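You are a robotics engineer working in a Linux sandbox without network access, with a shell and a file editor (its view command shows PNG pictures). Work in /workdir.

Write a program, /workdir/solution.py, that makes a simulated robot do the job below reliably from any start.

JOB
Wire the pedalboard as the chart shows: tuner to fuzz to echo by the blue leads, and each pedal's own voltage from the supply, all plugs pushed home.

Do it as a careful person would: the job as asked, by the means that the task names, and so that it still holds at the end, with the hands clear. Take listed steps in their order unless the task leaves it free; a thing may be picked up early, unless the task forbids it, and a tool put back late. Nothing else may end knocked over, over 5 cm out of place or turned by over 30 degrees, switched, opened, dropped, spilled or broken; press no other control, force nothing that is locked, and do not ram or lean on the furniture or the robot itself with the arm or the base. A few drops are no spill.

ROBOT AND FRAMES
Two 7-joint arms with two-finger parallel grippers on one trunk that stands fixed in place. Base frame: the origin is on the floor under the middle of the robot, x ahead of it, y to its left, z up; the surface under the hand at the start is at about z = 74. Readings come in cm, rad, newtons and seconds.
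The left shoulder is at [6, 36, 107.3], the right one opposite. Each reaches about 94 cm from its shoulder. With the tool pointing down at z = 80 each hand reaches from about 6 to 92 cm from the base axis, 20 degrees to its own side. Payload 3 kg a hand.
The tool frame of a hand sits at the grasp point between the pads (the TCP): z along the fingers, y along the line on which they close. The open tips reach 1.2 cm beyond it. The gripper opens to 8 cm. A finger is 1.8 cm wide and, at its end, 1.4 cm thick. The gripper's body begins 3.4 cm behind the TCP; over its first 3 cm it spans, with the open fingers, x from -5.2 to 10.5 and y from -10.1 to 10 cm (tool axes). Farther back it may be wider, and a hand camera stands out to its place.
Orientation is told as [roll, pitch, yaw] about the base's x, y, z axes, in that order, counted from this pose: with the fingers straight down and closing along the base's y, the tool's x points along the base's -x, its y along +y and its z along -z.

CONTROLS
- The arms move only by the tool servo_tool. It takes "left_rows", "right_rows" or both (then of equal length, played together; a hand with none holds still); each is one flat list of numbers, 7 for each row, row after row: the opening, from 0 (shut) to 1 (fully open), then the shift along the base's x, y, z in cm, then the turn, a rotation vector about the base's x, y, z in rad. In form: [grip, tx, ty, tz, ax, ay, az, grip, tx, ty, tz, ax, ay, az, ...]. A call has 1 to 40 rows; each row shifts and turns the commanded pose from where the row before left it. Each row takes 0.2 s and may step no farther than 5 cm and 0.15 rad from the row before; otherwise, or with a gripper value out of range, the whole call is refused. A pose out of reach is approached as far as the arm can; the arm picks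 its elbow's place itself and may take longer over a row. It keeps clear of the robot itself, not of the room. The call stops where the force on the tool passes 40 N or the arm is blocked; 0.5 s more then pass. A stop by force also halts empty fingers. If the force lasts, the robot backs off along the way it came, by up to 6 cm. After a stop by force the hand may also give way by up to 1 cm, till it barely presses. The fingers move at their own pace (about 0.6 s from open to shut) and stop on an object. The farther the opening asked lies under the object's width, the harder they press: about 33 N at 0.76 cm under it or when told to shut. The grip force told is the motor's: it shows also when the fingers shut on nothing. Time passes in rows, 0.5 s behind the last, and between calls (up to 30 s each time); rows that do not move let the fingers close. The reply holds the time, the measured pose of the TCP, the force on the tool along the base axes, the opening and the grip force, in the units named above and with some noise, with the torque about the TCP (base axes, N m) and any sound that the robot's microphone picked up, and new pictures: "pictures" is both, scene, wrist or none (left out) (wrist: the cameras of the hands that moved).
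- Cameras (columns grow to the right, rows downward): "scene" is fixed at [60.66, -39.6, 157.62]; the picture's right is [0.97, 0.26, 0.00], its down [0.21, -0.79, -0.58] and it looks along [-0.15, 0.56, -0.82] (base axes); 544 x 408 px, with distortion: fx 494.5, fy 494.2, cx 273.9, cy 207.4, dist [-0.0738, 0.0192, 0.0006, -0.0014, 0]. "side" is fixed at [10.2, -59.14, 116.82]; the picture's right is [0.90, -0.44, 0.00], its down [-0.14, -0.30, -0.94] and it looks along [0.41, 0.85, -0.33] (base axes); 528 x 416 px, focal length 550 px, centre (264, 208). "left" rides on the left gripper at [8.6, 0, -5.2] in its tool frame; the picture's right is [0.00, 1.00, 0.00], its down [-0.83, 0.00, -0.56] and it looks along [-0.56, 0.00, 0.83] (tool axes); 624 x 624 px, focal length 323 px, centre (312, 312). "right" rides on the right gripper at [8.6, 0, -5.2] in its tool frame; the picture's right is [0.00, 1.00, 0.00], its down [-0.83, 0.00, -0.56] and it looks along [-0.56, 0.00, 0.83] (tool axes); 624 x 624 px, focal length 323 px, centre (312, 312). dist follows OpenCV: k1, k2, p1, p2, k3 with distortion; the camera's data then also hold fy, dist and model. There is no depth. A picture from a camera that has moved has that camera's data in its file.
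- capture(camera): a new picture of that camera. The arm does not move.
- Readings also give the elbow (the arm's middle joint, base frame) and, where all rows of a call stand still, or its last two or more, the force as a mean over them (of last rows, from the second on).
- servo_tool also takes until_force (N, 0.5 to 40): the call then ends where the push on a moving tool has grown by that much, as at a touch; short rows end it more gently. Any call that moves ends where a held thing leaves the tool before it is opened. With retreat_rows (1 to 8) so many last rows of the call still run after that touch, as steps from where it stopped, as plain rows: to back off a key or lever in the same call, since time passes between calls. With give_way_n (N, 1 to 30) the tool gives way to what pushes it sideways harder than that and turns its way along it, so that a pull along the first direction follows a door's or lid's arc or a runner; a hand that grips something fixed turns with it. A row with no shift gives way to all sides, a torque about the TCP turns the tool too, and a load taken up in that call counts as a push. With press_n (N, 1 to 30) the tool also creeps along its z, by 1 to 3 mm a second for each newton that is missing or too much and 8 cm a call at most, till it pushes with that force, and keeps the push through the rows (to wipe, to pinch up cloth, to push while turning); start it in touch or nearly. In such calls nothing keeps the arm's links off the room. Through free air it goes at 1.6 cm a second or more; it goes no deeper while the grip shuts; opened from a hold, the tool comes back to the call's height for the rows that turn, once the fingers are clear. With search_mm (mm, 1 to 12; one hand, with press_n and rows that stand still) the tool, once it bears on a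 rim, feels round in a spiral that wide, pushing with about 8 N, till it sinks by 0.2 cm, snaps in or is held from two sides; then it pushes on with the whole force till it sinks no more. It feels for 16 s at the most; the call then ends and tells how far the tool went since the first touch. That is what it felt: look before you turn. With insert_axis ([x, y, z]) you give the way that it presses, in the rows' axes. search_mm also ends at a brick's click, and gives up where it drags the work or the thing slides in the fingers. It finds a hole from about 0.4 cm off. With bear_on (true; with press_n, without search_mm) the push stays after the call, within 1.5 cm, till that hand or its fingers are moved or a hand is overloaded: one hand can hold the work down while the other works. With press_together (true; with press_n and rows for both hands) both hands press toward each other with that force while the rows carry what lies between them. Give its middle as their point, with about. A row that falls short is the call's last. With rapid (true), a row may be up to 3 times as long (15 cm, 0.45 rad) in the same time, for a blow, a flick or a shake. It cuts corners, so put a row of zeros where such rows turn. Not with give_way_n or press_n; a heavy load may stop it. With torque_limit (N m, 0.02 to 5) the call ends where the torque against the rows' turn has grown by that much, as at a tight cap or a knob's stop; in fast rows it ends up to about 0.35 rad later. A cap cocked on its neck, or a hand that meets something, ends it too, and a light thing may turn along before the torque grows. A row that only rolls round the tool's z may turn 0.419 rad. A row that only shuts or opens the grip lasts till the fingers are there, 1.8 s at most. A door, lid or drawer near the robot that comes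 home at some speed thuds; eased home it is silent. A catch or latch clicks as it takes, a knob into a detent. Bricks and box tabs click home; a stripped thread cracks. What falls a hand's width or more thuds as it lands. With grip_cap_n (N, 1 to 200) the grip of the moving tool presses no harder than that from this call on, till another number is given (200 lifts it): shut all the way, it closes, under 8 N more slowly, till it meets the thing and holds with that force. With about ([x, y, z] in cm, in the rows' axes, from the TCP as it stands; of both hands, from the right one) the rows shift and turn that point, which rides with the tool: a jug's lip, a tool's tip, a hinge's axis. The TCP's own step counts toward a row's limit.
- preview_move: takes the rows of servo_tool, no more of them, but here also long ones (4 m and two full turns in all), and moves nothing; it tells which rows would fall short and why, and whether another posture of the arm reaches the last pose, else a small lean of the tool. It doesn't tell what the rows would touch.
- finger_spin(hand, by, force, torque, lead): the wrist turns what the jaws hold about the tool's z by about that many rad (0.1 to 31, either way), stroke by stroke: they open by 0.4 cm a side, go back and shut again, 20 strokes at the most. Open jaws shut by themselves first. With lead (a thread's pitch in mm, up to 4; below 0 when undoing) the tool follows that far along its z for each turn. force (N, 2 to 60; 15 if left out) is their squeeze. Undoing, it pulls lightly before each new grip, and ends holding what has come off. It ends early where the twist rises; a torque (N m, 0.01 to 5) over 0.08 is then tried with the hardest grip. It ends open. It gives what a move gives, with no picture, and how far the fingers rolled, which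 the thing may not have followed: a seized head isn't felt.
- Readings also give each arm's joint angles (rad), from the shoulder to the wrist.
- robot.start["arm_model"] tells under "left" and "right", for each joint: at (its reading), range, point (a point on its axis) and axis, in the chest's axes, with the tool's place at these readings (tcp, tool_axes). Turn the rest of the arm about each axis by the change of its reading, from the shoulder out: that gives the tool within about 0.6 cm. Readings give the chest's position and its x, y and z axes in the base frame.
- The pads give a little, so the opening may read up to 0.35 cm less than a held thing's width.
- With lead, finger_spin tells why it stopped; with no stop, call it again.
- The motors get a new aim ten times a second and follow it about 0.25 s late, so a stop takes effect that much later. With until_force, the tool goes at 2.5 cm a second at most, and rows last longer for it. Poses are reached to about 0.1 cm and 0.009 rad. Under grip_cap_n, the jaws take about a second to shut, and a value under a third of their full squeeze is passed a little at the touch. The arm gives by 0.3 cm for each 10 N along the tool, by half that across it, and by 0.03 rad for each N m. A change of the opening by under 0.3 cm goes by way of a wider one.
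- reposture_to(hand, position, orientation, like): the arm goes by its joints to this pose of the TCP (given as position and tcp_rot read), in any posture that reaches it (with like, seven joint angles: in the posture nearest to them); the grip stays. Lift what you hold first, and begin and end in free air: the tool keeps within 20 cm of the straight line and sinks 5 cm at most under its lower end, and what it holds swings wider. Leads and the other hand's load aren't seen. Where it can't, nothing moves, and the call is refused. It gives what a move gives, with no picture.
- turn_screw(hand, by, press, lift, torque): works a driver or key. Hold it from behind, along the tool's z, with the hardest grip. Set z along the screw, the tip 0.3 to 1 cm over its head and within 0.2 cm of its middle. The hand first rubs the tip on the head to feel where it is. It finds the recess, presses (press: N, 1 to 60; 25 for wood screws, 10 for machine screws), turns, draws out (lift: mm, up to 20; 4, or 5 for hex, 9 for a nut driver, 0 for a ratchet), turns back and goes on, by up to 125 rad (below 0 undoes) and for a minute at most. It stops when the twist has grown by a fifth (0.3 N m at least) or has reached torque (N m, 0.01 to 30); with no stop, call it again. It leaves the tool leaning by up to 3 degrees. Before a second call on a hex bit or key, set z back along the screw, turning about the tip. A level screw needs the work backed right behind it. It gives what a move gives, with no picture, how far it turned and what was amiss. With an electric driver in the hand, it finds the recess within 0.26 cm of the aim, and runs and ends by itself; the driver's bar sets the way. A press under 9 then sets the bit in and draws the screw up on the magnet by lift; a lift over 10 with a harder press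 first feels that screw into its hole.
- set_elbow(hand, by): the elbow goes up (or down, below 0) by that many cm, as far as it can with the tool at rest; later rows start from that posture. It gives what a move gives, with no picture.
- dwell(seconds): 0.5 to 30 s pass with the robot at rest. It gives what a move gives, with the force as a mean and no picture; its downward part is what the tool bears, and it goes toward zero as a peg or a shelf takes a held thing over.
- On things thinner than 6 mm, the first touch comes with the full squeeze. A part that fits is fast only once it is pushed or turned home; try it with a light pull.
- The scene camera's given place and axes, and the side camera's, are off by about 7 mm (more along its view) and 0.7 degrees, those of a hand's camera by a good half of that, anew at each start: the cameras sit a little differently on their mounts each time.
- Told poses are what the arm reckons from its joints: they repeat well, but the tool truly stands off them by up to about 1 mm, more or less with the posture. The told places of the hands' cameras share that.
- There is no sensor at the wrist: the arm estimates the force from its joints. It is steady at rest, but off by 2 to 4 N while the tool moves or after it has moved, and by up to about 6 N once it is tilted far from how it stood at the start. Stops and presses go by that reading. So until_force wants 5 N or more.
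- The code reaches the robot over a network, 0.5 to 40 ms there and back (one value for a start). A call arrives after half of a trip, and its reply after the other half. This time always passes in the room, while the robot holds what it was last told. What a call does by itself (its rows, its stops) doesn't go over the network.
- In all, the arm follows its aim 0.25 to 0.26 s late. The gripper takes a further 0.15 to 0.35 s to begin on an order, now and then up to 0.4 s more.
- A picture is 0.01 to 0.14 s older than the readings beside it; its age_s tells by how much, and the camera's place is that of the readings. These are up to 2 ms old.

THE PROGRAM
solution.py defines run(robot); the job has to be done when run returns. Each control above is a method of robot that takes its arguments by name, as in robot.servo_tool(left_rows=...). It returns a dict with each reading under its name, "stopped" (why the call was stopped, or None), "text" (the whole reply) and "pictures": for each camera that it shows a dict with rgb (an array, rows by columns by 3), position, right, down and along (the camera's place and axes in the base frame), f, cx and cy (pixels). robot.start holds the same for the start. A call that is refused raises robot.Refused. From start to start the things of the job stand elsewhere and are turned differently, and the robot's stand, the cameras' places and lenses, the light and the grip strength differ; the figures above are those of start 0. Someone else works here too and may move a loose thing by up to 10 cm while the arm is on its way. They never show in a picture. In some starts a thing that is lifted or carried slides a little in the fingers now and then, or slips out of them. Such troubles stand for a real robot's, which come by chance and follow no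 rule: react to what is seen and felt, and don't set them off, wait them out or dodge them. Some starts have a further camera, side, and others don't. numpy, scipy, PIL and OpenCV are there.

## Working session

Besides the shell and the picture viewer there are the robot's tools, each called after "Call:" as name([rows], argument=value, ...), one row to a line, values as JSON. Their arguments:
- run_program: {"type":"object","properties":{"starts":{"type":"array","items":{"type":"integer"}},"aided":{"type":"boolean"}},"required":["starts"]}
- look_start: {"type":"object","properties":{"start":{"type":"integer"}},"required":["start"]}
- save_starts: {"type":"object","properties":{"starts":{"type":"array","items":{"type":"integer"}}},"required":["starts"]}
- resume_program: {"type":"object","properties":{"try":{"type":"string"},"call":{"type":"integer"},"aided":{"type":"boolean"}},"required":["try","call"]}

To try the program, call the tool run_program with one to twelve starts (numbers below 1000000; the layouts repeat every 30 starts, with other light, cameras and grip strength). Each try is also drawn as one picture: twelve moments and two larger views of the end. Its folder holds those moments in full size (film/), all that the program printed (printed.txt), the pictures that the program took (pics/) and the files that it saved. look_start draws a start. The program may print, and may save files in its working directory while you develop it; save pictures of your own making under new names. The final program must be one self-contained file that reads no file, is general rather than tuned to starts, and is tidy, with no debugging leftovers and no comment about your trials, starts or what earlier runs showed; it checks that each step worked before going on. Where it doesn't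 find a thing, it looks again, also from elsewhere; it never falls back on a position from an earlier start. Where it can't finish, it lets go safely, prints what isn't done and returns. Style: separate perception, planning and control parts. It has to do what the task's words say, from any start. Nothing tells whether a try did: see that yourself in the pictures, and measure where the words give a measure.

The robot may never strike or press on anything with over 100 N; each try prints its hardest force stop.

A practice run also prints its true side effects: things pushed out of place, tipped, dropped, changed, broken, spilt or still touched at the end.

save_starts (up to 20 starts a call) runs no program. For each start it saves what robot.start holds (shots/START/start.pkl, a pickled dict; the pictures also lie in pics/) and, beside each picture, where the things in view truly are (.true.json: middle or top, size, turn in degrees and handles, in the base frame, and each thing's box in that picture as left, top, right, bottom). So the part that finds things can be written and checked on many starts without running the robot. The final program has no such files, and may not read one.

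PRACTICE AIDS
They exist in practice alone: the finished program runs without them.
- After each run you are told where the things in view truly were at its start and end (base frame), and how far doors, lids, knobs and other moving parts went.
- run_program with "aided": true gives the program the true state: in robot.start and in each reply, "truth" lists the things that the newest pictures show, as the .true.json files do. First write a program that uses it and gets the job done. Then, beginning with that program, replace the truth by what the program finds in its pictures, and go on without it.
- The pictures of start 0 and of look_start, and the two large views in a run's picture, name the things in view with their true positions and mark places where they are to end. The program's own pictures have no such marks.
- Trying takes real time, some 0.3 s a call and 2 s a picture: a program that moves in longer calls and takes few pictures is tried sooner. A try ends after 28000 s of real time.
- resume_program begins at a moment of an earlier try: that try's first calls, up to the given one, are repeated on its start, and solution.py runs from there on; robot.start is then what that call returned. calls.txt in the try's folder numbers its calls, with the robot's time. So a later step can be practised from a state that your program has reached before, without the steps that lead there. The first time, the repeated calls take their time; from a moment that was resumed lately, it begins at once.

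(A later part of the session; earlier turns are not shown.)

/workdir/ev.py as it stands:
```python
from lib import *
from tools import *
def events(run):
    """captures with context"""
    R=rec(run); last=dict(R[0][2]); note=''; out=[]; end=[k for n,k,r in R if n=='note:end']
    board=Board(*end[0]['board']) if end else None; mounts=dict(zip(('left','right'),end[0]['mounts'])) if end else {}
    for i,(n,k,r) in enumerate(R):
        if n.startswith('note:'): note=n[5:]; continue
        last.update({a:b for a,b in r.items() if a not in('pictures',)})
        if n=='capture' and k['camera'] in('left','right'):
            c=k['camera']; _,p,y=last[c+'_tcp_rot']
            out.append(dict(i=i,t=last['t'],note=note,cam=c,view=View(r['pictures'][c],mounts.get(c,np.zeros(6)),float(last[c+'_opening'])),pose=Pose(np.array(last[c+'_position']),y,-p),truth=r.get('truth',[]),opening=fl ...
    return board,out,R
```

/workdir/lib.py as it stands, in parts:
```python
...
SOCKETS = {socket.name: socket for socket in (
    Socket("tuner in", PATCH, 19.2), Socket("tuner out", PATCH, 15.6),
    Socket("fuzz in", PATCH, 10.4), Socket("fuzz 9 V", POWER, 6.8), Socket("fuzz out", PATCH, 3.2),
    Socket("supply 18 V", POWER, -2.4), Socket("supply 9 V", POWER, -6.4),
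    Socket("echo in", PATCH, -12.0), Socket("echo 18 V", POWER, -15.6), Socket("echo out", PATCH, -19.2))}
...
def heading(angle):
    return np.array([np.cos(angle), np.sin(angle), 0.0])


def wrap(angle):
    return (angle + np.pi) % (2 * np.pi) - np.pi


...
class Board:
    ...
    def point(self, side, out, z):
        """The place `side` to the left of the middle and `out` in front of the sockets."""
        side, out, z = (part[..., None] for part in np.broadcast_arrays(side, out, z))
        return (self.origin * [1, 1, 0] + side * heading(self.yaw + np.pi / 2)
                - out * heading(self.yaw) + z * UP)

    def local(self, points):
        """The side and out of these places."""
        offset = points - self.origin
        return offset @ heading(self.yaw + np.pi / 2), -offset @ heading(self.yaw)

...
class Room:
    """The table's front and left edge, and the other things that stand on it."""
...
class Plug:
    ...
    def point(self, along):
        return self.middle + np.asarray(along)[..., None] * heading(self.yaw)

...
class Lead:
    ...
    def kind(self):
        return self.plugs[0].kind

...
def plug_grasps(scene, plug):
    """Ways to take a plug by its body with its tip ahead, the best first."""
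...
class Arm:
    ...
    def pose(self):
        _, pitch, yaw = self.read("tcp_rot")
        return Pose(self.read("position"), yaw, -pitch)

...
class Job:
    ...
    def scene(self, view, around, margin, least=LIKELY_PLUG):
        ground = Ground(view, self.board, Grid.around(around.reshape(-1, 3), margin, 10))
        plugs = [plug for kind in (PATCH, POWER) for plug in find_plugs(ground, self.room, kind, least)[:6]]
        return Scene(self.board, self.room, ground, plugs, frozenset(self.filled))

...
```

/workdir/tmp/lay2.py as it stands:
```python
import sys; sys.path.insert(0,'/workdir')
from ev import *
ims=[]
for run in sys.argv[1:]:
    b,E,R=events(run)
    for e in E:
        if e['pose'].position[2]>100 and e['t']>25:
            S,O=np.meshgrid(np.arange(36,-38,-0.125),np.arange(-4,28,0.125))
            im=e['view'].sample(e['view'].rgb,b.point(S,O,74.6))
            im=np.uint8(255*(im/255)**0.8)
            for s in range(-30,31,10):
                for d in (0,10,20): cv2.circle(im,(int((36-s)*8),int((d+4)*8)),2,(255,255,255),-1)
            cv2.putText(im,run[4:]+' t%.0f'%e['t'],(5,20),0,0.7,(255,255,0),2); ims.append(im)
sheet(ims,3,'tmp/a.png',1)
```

```bash
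cd /workdir && cat > tr.py <<'E'
import sys
from ev import *
# tr.py run lo hi : trace of calls in board coordinates
np.set_printoptions(legacy='1.25',precision=2,suppress=True,linewidth=200)
b,E,R=events(sys.argv[1]); lo,hi=map(float,sys.argv[2:4]); t=0; c='left'
for n,k,r in R[1:]:
    if n.startswith('note:'):
        if lo<=t<=hi: print('   #',n[5:100])
        continue
    t=r.get('t',t)
    if not lo<=t<=hi: continue
    if n=='capture': print('%.1f look'%t); continue
    if 'refused' in r: print('refused',r); continue
    c='right' if 'right_rows' in k or k.get('hand')=='right' else 'left'
    p=np.array(r[c+'_position']); rot=r[c+'_tcp_rot']; F=np.array(r[c+'_force']); 
    print('%.1f'%t,n[:5],c[0],'s%.1f d%.2f z%.2f yaw%.2f tilt%.2f'%(*b.local(p),p[2],rot[2]-b.yaw,-rot[1]),'op%.2f g%.0f'%(r[c+'_opening'],r[c+'_finger_force']),'F',np.round([F@heading(b.yaw),F@heading(b.yaw+1.5708),F[2]]).astype(int),
      {a[:6]:v for a,v in k.items() if a in('until_force','search_mm')} or '',(r['stopped'] or '')[:70],'SNAP' if 'snap' in r['text'] else '',[l for l in r['text'].split('\n') if 'heard' in l and 'snap' not in l] or '')
E
python tr.py 014_start0 20 110; python tr.py 014_start7 20 70
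```

```text
21.8 repos l s12.7 d12.95 z89.02 yaw-0.44 tilt0.25 op7.99 g0 F [0 0 0]    
23.3 servo l s0.1 d12.06 z101.05 yaw0.00 tilt-0.15 op7.99 g0 F [0 2 1]    
23.3 look
   # Taking a blue plug to fuzz out with the left hand.
26.4 repos l s0.0 d12.02 z101.05 yaw-0.00 tilt-0.15 op7.99 g0 F [0 1 1]    
29.5 servo l s-28.5 d8.85 z87.06 yaw-1.72 tilt-0.00 op2.75 g0 F [-2  2  0]    
29.5 look
31.0 servo l s-23.3 d8.47 z81.98 yaw-1.71 tilt0.01 op2.75 g0 F [-3  2  2]    
35.5 servo l s-23.4 d8.39 z75.29 yaw-1.71 tilt-0.00 op2.72 g0 F [-2  2  1] {'until_': 8.0}   
36.7 servo l s-23.4 d8.39 z75.28 yaw-1.71 tilt-0.00 op1.26 g33 F [-1  1  0]    
40.8 servo l s-15.9 d15.71 z112.01 yaw-1.71 tilt-0.01 op1.26 g33 F [-1  1 -2]    
45.8 servo l s-13.8 d7.99 z112.06 yaw-0.00 tilt0.01 op1.26 g33 F [ 1  2 -2]    
49.5 servo l s-13.8 d11.16 z80.96 yaw0.00 tilt-0.00 op1.26 g33 F [ 0  3 -1]    
51.8 servo l s3.2 d12.47 z80.34 yaw0.00 tilt-0.00 op1.26 g33 F [ 0  3 -2]    
51.8 look
54.1 servo l s3.2 d4.79 z78.44 yaw0.00 tilt0.00 op1.26 g33 F [-1  2  1]    
57.9 servo l s3.2 d1.04 z78.34 yaw0.01 tilt0.00 op1.26 g33 F [-3  1  0] {'until_': 19.0} stopped in row 16 (left hand): the force on the tool passed its limit   
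   #   push False 0.1
59.6 servo l s3.2 d4.77 z80.39 yaw-0.00 tilt-0.01 op1.26 g32 F [0 2 0]    
61.0 servo l s3.1 d12.53 z80.29 yaw-0.00 tilt0.00 op1.26 g33 F [-1  1  1]    
61.0 look
63.3 servo l s3.2 d4.82 z78.44 yaw-0.00 tilt-0.00 op1.26 g33 F [-1  1  0]    
71.6 servo l s3.2 d1.08 z78.36 yaw0.01 tilt-0.01 op1.26 g33 F [-3  2  0] {'search': 4} stopped in row 5 (left hand): it sank and bears again, or is held from  
   #   push False 0.15
73.4 servo l s3.1 d4.81 z80.44 yaw0.00 tilt0.00 op1.26 g33 F [ 0  3 -1]    
74.7 servo l s3.3 d12.52 z80.28 yaw0.00 tilt0.00 op1.26 g33 F [-1  1  1]    
74.7 look
77.1 servo l s3.2 d4.69 z78.44 yaw-0.01 tilt0.02 op1.26 g33 F [ 1  2 -1]    
89.9 servo l s3.2 d1.05 z78.36 yaw-0.00 tilt0.01 op1.26 g33 F [-2  2 -1] {'search': 4} stopped in row 5 (left hand): it sank and bears again, or is held from  
   #   push False 0.14
91.7 servo l s3.2 d4.80 z80.36 yaw-0.01 tilt0.01 op1.26 g33 F [-2  1  2]    
93.0 servo l s3.2 d12.50 z80.35 yaw-0.00 tilt0.02 op1.26 g33 F [-2  0  1]    
93.0 look
95.3 servo l s3.2 d4.81 z78.37 yaw0.00 tilt0.03 op1.26 g33 F [-1  2 -2]    
103.9 servo l s3.2 d1.02 z78.33 yaw0.01 tilt0.01 op1.26 g33 F [-3  0 -1] {'search': 4} stopped in row 5 (left hand): it sank and bears again, or is held from  
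   #   push False 0.15
105.6 servo l s3.2 d4.76 z80.45 yaw-0.00 tilt0.02 op1.26 g33 F [-1  1 -1]    
   # Trouble: the plug does not go into fuzz out
107.2 servo l s3.2 d11.93 z82.99 yaw-0.00 tilt0.02 op1.26 g33 F [0 1 1]    
25.1 servo l s-26.6 d9.26 z87.07 yaw-1.90 tilt-0.01 op4.01 g0 F [0 0 0]    
25.1 look
26.7 servo l s-22.1 d7.81 z82.00 yaw-1.91 tilt0.00 op4.01 g0 F [-2  0  1]    
31.3 servo l s-22.1 d7.78 z75.35 yaw-1.90 tilt0.00 op4.01 g0 F [ 0 -1 -2] {'until_': 8.0}   
32.6 servo l s-22.1 d7.79 z75.35 yaw-1.90 tilt0.00 op1.25 g37 F [ 0 -1 -2]    
36.7 servo l s-15.5 d17.03 z111.98 yaw-1.90 tilt0.00 op1.25 g37 F [ 0 -1 -1]    
42.0 servo l s-5.9 d7.99 z112.02 yaw0.00 tilt0.00 op1.25 g37 F [-1  0 -1]    
45.8 servo l s-5.9 d11.03 z81.02 yaw-0.00 tilt0.00 op1.25 g37 F [-1  0  0]    
47.3 servo l s3.2 d12.55 z80.23 yaw-0.00 tilt-0.00 op1.25 g37 F [0 0 0]    
47.3 look
49.8 servo l s3.2 d4.37 z78.62 yaw-0.00 tilt0.01 op1.25 g37 F [-1  0  0]    
53.3 servo l s3.1 d0.95 z78.46 yaw0.01 tilt0.01 op1.25 g38 F [-3  1  0] {'until_': 19.0} stopped in row 15 (left hand): the force on the tool changed by as muc  
   #   push False 0.41
55.0 servo l s3.3 d4.35 z80.48 yaw-0.00 tilt0.01 op1.25 g36 F [ 0  0 -2]    
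56.6 servo l s3.2 d12.53 z80.35 yaw-0.00 tilt0.00 op1.25 g37 F [ 0 -1 -1]    
56.6 look
59.0 servo l s3.1 d4.32 z78.51 yaw0.00 tilt0.02 op1.25 g37 F [0 0 0]    
67.1 servo l s3.1 d0.95 z78.50 yaw0.01 tilt0.02 op1.25 g37 F [-1  0  0] {'search': 4} stopped in row 5 (left hand): it sank and bears again, or is held from  
   #   push False 0.44
68.8 servo l s3.1 d4.34 z80.46 yaw-0.00 tilt0.02 op1.25 g38 F [ 0 -1  0]    
```

```bash
cd /workdir && python v.py 014_start0:25-105,140-200 scale=0.7 cols=4
```

```text
(no output)
```

View /workdir/tmp/a.png

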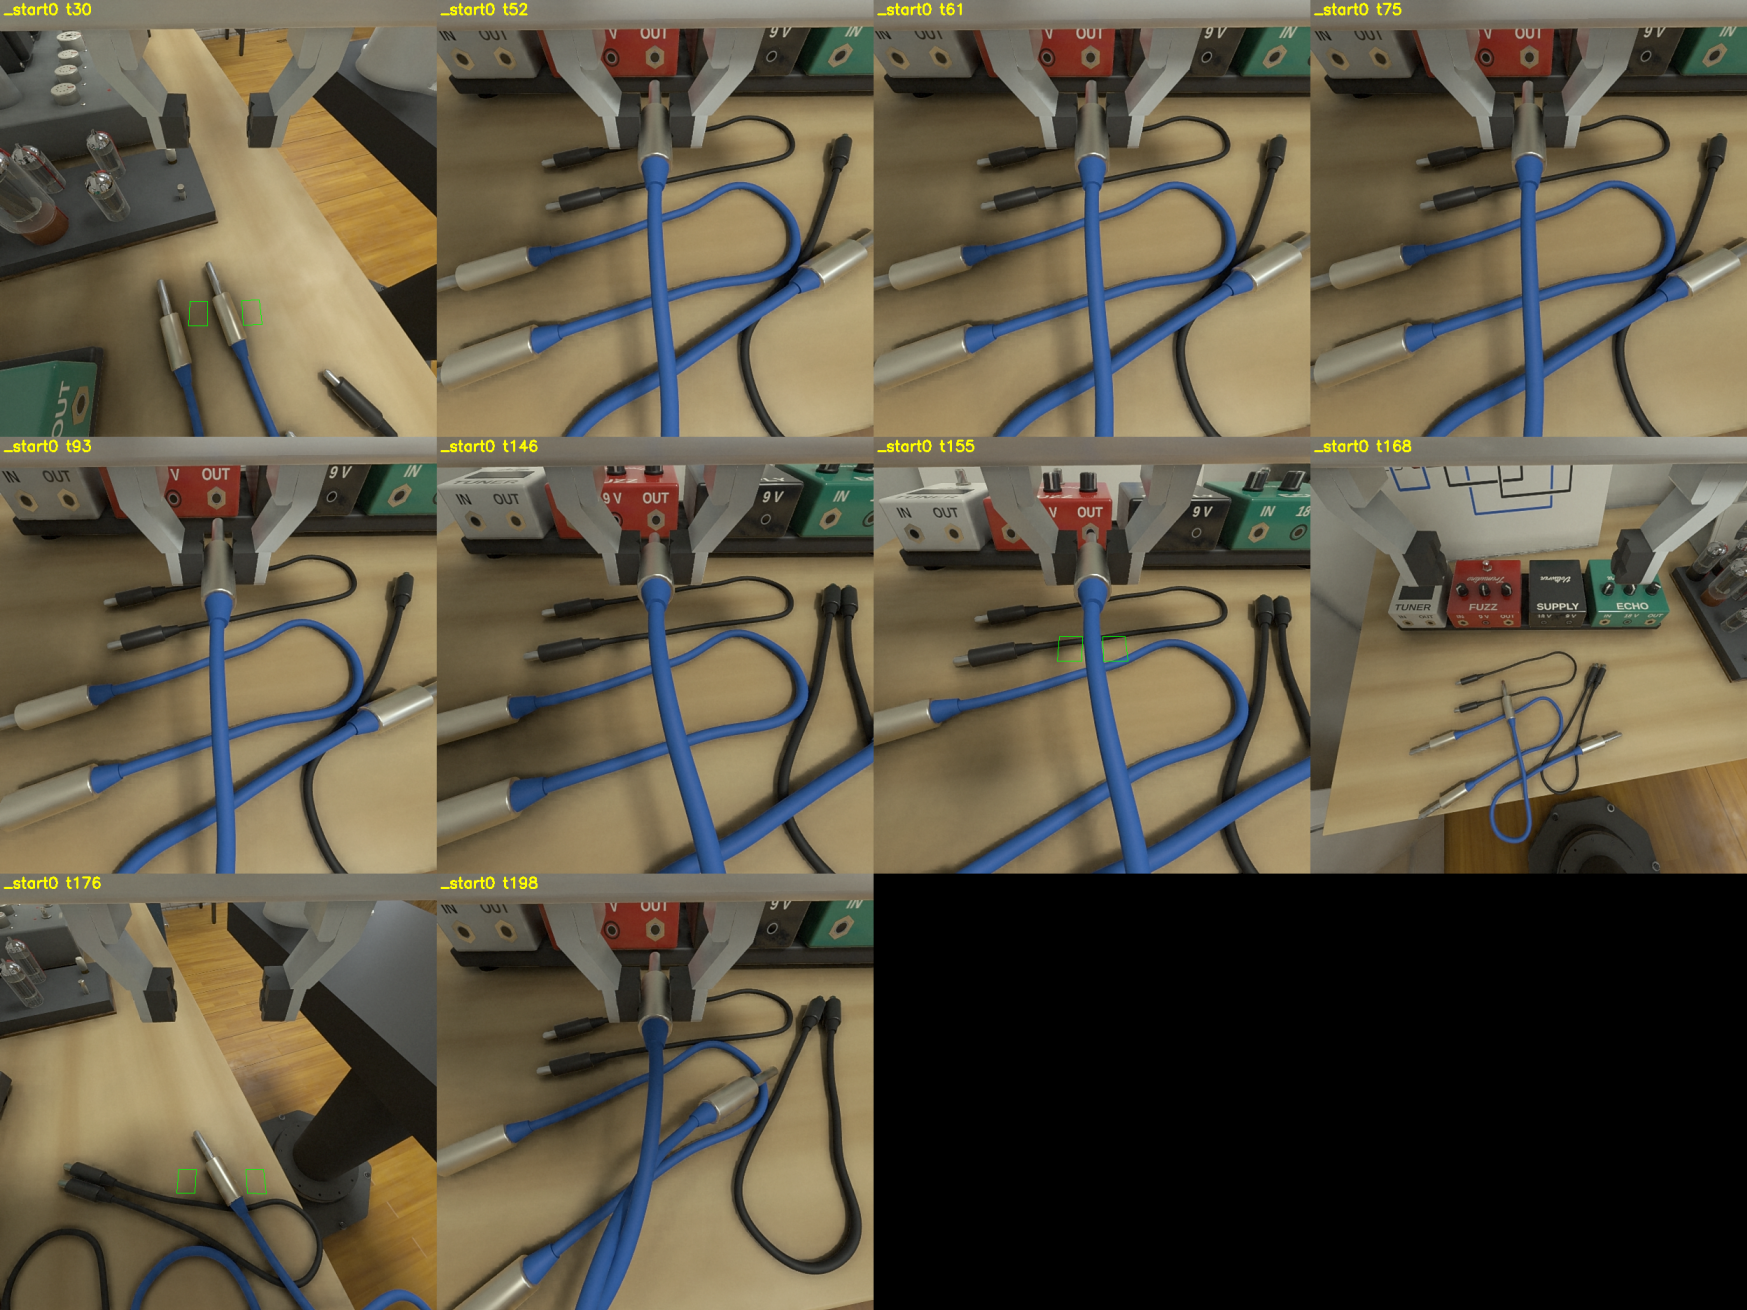

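```bash
cd /workdir && python v.py 014_start2:53,58 014_start7:203,206,215,236,245,248 scale=0.7 cols=4; python tr.py 014_start7 200 215
```

```text
200.1 servo l s-2.4 d1.51 z78.60 yaw0.01 tilt0.01 op1.85 g0 F [0 0 0]    
201.7 servo l s-2.4 d1.56 z86.98 yaw0.00 tilt-0.00 op1.85 g0 F [0 0 1]    
203.2 servo l s0.0 d11.96 z100.99 yaw0.00 tilt-0.14 op7.97 g0 F [ 0 -1  0]    
203.2 look
   # Taking a black plug to echo 18 V with the left hand.
205.6 servo l s-11.1 d3.13 z87.03 yaw0.37 tilt-0.01 op5.06 g0 F [0 0 0]    
205.6 look
207.2 servo l s-13.4 d7.39 z81.93 yaw0.36 tilt0.01 op5.06 g0 F [-1  0  1]    
211.4 servo l s-13.4 d7.32 z76.35 yaw0.36 tilt0.00 op5.04 g0 F [ 1 -2  4] {'until_': 8.0} stopped in row 19 (left hand): the force on the tool changed by as muc  
   # Trouble: something is in the way of the fingers
213.2 servo l s-13.4 d7.46 z86.84 yaw0.37 tilt-0.00 op5.06 g0 F [ 0 -1 -1]    
214.7 servo l s0.0 d12.01 z100.89 yaw-0.00 tilt-0.15 op7.97 g0 F [-1 -1  0]    
214.7 look
   # Laying the lead in supply 18 V again with the left hand.
```

View /workdir/tmp/a.png

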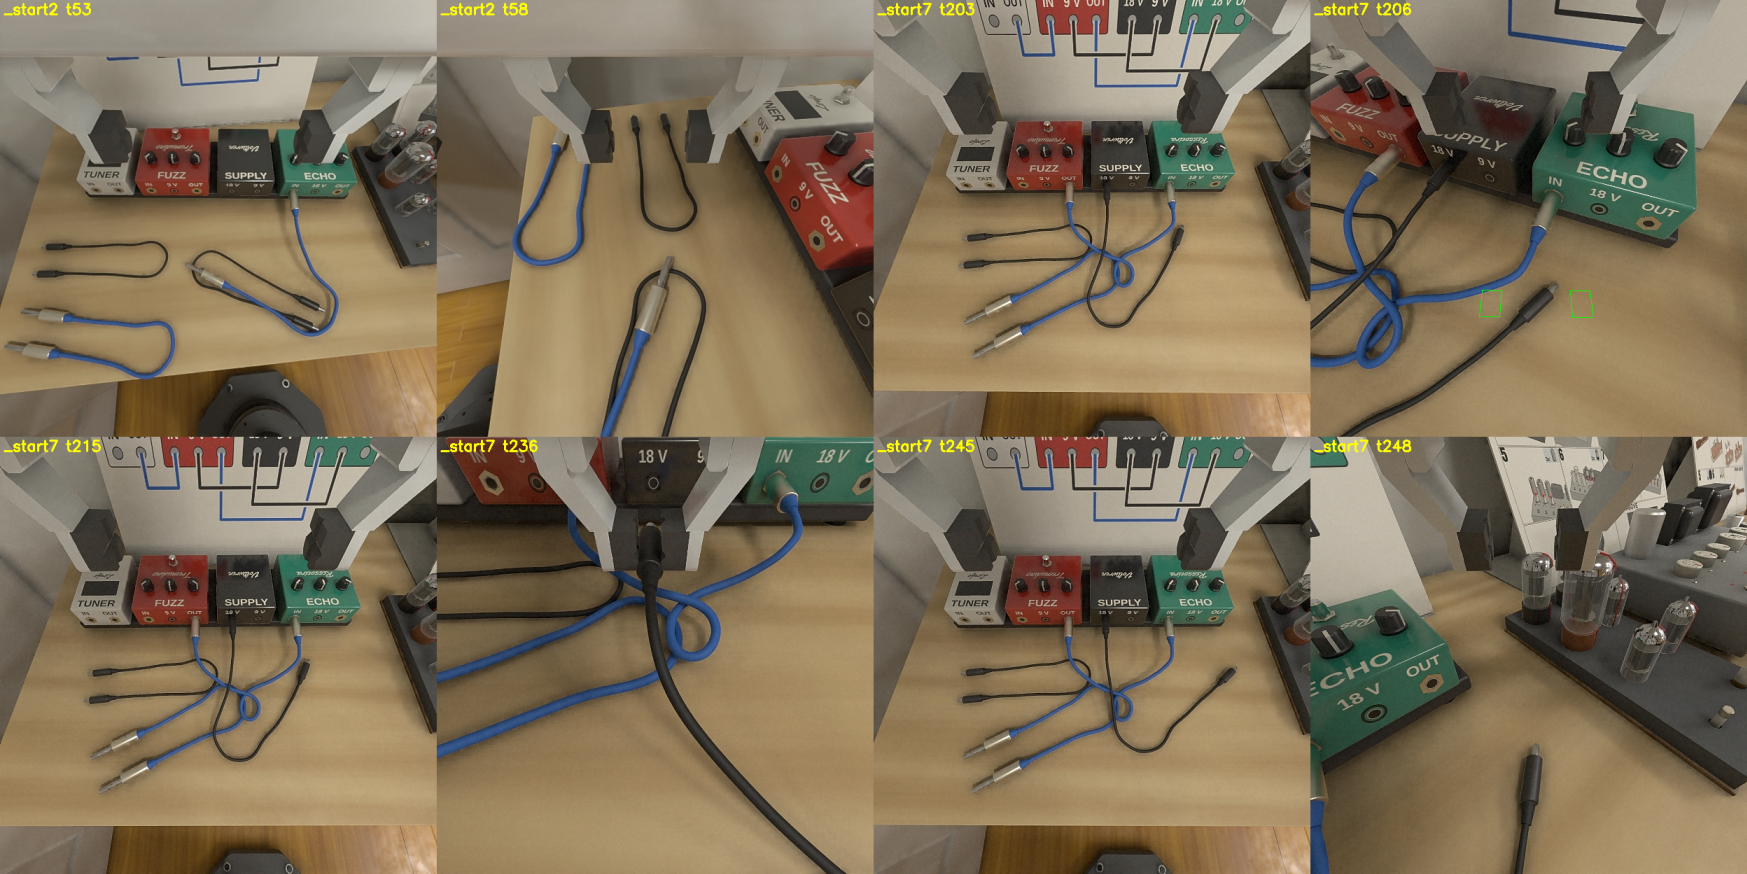

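```bash
cd /workdir && cat > rp.py <<'E'
from ev import *
np.set_printoptions(legacy='1.25',precision=2,suppress=True,linewidth=200)
class Fake:
    Refused=KeyError
    def __init__(s,st): s.start=st
_cache={}
def state(run,t):
    """a Job as it stood at the capture nearest t, and that capture"""
    if run not in _cache:
        b,E,R=events(run); _cache[run]=(b,E,R,Room([e['view'] for e in E[:3]],b))
    b,E,R,room=_cache[run]; e=min(E,key=lambda e:abs(e['t']-t))
    job=Job(Fake(R[0][2])); job.board=b; job.room=room; target=None
    for n,k,r in R[1:e['i']+1]:
        if n.startswith('note:Taking'): target=[s for s in SOCKETS.values() if ' to '+s.name+' with' in n][0]
        if n.startswith('note:Laying'): target=[s for s in SOCKETS.values() if ' in '+s.name+' again' in n][0]; job.filled.discard(target)
        if n.startswith('note:  push True'): job.filled.add(target)
        if r: job.readings.update({a:v for a,v in r.items() if a!='pictures'})
    job.target=target
    return job,e
def survey_scene(job,e): return job.scene(e['view'],job.board.point([-38,38],[[0],[30]],0),1.0)
def near_scene(job,e): return job.scene(e['view'],e['pose'].position-5*heading(e['pose'].yaw),9.0,least=0.5)
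def say(b,p): return '%s s%.1f d%.1f y%.2f q%.2f'%(p.kind.name,*b.local(p.middle),wrap(p.yaw-b.yaw),p.quality)
def sayg(b,g): return 'y%.2f t%.2f o%.1f c%.1f'%(wrap(g.pose.yaw-b.yaw),g.pose.tilt,g.opening,g.cost)
if __name__=='__main__':
    import sys
    for arg in sys.argv[1:]:
        run,ts=arg.split(':')
        for t in ts.split(','):
            job,e=state(run,float(t)); b=job.board
            sc=survey_scene(job,e) if e['pose'].position[2]>95 else near_scene(job,e)
            print(run,t,[s.name for s in job.filled])
            for p in sc.plugs: print('  ',say(b,p),[sayg(b,g) for g in plug_grasps(sc,p)[:3]])
E
python rp.py 014_start2:53,58 014_start7:203,206,248
```

```text
014_start2 53 ['echo in']
   blue s23.4 d18.0 y1.44 q0.94 ['y1.44 t0.00 o2.7 c0.0', 'y1.26 t0.00 o3.0 c0.1', 'y1.61 t0.00 o3.0 c0.1']
   blue s23.9 d22.2 y1.44 q0.89 ['y1.44 t0.00 o2.7 c0.1', 'y1.27 t0.00 o3.0 c0.2', 'y1.62 t0.00 o3.0 c0.3']
   blue s1.4 d12.5 y1.10 q0.75 ['y1.44 t0.00 o3.4 c2.3', 'y1.10 t0.00 o2.0 c2.4', 'y1.44 t0.00 o3.4 c2.5']
   black s25.1 d12.5 y1.60 q0.96 ['y1.42 t0.00 o2.7 c1.0', 'y1.77 t0.00 o2.7 c1.1', 'y1.77 t0.00 o2.7 c1.1']
   black s25.3 d8.2 y1.57 q0.95 ['y1.74 t0.00 o2.7 c0.3', 'y1.92 t0.00 o3.1 c0.4', 'y1.57 t0.00 o2.4 c0.5']
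   black s-11.7 d19.0 y-2.04 q0.78 ['y-1.16 t0.00 o5.1 c4.5', 'y-2.04 t0.00 o1.7 c4.9', 'y-2.04 t0.00 o1.7 c5.0']
   black s-12.9 d16.2 y-2.03 q0.77 ['y-2.03 t0.00 o1.8 c1.1', 'y-2.03 t0.00 o1.8 c1.2', 'y-2.03 t0.00 o1.8 c1.2']
014_start2 58 ['echo in']
   blue s1.5 d12.6 y1.11 q0.72 ['y1.81 t0.00 o4.6 c5.3', 'y1.11 t0.00 o2.7 c5.4', 'y1.28 t0.00 o3.0 c5.4']
   black s-3.0 d15.6 y-2.00 q0.56 ['y-2.34 t0.00 o3.1 c1.4', 'y-2.17 t0.00 o2.7 c1.5', 'y-2.34 t0.00 o3.1 c1.5']
   black s2.4 d13.2 y1.11 q0.53 ['y0.58 t0.00 o3.6 c6.5', 'y0.76 t0.00 o3.1 c6.5', 'y0.41 t0.00 o4.2 c6.6']
014_start7 203 ['echo in', 'supply 18 V', 'fuzz out']
   blue s13.3 d17.7 y2.03 q0.93 ['y2.03 t0.00 o2.7 c0.0', 'y2.20 t0.00 o3.0 c0.0', 'y1.85 t0.00 o3.0 c0.1']
   blue s11.4 d21.5 y2.04 q0.83 ['y1.87 t0.00 o3.0 c0.4', 'y2.04 t0.00 o2.7 c0.4', 'y2.22 t0.00 o3.0 c0.5']
   black s17.1 d11.6 y1.67 q0.96 ['y1.50 t0.00 o2.7 c1.1', 'y2.02 t0.00 o3.1 c1.1', 'y2.02 t0.00 o3.1 c1.2']
   black s17.6 d7.4 y1.66 q0.95 []
   black s-13.3 d7.2 y-0.50 q0.82 ['y0.37 t0.00 o5.1 c3.1', 'y0.37 t0.00 o5.1 c3.3', 'y0.37 t0.14 o5.1 c3.4']
014_start7 206 ['echo in', 'supply 18 V', 'fuzz out']
   blue s-11.4 d-1.7 y0.02 q0.52 []
   black s-13.5 d7.2 y-0.51 q0.94 ['y0.36 t0.00 o5.1 c2.4', 'y0.36 t0.00 o5.1 c2.6', 'y0.19 t0.00 o4.2 c2.8']
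   black s-7.8 d15.5 y2.38 q0.56 ['y2.03 t0.00 o3.1 c1.1', 'y2.38 t0.00 o2.4 c1.2', 'y2.20 t0.00 o2.7 c1.2']
014_start7 248 ['echo in', 'supply 18 V', 'fuzz out']
   black s-21.2 d7.9 y-0.91 q0.91 []
```

```bash
cd /workdir && python tmp/lay2.py 014_start0; python tr.py 014_start0 160 252 | cut -c1-120
```

```text
162.0 servo l s3.1 d12.49 z76.08 yaw0.00 tilt0.23 op1.26 g33 F [0 2 1] {'until_': 7.0}   
163.2 servo l s3.1 d12.49 z76.08 yaw0.00 tilt0.23 op2.45 g0 F [-1  2  1]    
164.9 servo l s3.1 d12.49 z86.86 yaw0.00 tilt0.23 op2.45 g0 F [1 1 1]    
166.6 repos l s3.1 d12.50 z86.83 yaw-0.00 tilt0.23 op2.45 g0 F [0 1 2]    
167.9 servo l s-0.1 d12.00 z101.03 yaw-0.00 tilt-0.15 op7.99 g0 F [ 0  1 -1]    
167.9 look
   # Taking a blue plug to fuzz out with the left hand.
175.6 servo l s-13.5 d18.79 z86.96 yaw-1.77 tilt-0.00 op3.98 g0 F [-1  1  0]    
175.6 look
177.3 servo l s-8.7 d18.08 z82.04 yaw-1.78 tilt-0.01 op3.98 g0 F [-2  2  1]    
182.0 servo l s-8.8 d18.05 z75.30 yaw-1.78 tilt-0.00 op3.98 g0 F [-1  2  2] {'until_': 8.0}   
183.3 servo l s-8.8 d18.04 z75.30 yaw-1.78 tilt-0.00 op1.26 g34 F [-1  2  1]    
187.3 servo l s-15.8 d16.16 z112.03 yaw-1.78 tilt0.00 op1.26 g33 F [ 1  3 -2]    
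192.4 servo l s-11.8 d7.98 z112.04 yaw-0.01 tilt-0.00 op1.26 g33 F [-1  1  0]    
196.2 servo l s-11.8 d11.04 z81.01 yaw0.00 tilt-0.00 op1.26 g33 F [-1  2 -1]    
198.3 servo l s3.2 d12.47 z80.31 yaw0.01 tilt-0.00 op1.26 g33 F [-1  1  0]    
198.3 look
200.7 servo l s3.2 d5.40 z78.49 yaw0.00 tilt0.03 op1.26 g33 F [-1  1 -2]    
204.7 servo l s3.2 d1.46 z78.37 yaw0.00 tilt0.03 op1.26 g33 F [-3  3 -3] {'until_': 19.0} stopped in row 17 (left hand):
   #   push True -0.15
205.8 servo l s3.1 d1.44 z78.51 yaw-0.00 tilt0.04 op2.18 g0 F [0 0 0]    
207.4 servo l s3.1 d1.51 z87.01 yaw-0.01 tilt0.04 op2.18 g0 F [1 1 0]    
208.9 servo l s-0.1 d12.01 z100.95 yaw0.00 tilt-0.14 op7.99 g0 F [0 1 0]    
208.9 look
211.8 servo l s14.0 d13.92 z101.06 yaw0.00 tilt-0.16 op7.99 g0 F [0 1 1]    
211.8 look
215.2 servo l s-13.8 d14.00 z101.04 yaw0.00 tilt-0.14 op7.99 g0 F [-1  1  1]    
215.2 look
   # Laying the lead in fuzz out again with the left hand.
218.4 servo l s3.0 d1.64 z86.95 yaw-0.00 tilt-0.00 op2.31 g0 F [-1  2  1]    
219.5 servo l s3.2 d1.56 z82.03 yaw-0.00 tilt-0.00 op2.31 g0 F [-2  1  1]    
222.3 servo l s3.2 d1.68 z78.53 yaw0.00 tilt-0.00 op2.31 g0 F [ 0  1 -2] {'until_': 8.0}   
223.4 servo l s3.2 d1.68 z78.52 yaw0.00 tilt-0.00 op1.26 g33 F [ 0  1 -2]    
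226.1 servo l s3.2 d6.36 z78.51 yaw0.00 tilt0.00 op1.26 g33 F [-2  1  0] {'until_': 30.0}   ['heard: pop']
230.4 servo l s3.3 d6.41 z111.96 yaw0.00 tilt0.01 op1.26 g33 F [-1  1  0]    
232.9 servo l s20.2 d8.02 z112.07 yaw0.00 tilt-0.01 op1.26 g34 F [0 1 0]    
236.7 servo l s20.2 d10.95 z80.99 yaw0.00 tilt-0.00 op1.26 g33 F [-1  2 -1]    
239.0 servo l s3.3 d12.48 z80.22 yaw-0.01 tilt-0.00 op1.26 g33 F [0 2 0]    
239.0 look
241.3 servo l s3.2 d5.65 z78.71 yaw0.00 tilt0.00 op1.26 g33 F [0 2 0]    
245.3 servo l s3.2 d1.61 z78.55 yaw0.00 tilt-0.02 op1.26 g33 F [ 0 -1 -3] {'until_': 19.0} stopped in row 17 (left hand)
   #   push True -0.16
246.4 servo l s3.2 d1.58 z78.70 yaw0.00 tilt-0.01 op2.18 g0 F [-1  0  1]    
248.0 servo l s3.3 d1.61 z86.94 yaw0.00 tilt-0.00 op2.18 g0 F [-2  2  0]    
249.5 servo l s-0.0 d12.07 z101.05 yaw0.00 tilt-0.15 op7.99 g0 F [0 1 1]    
249.5 look
   # Taking a blue plug to echo in with the left hand.
```

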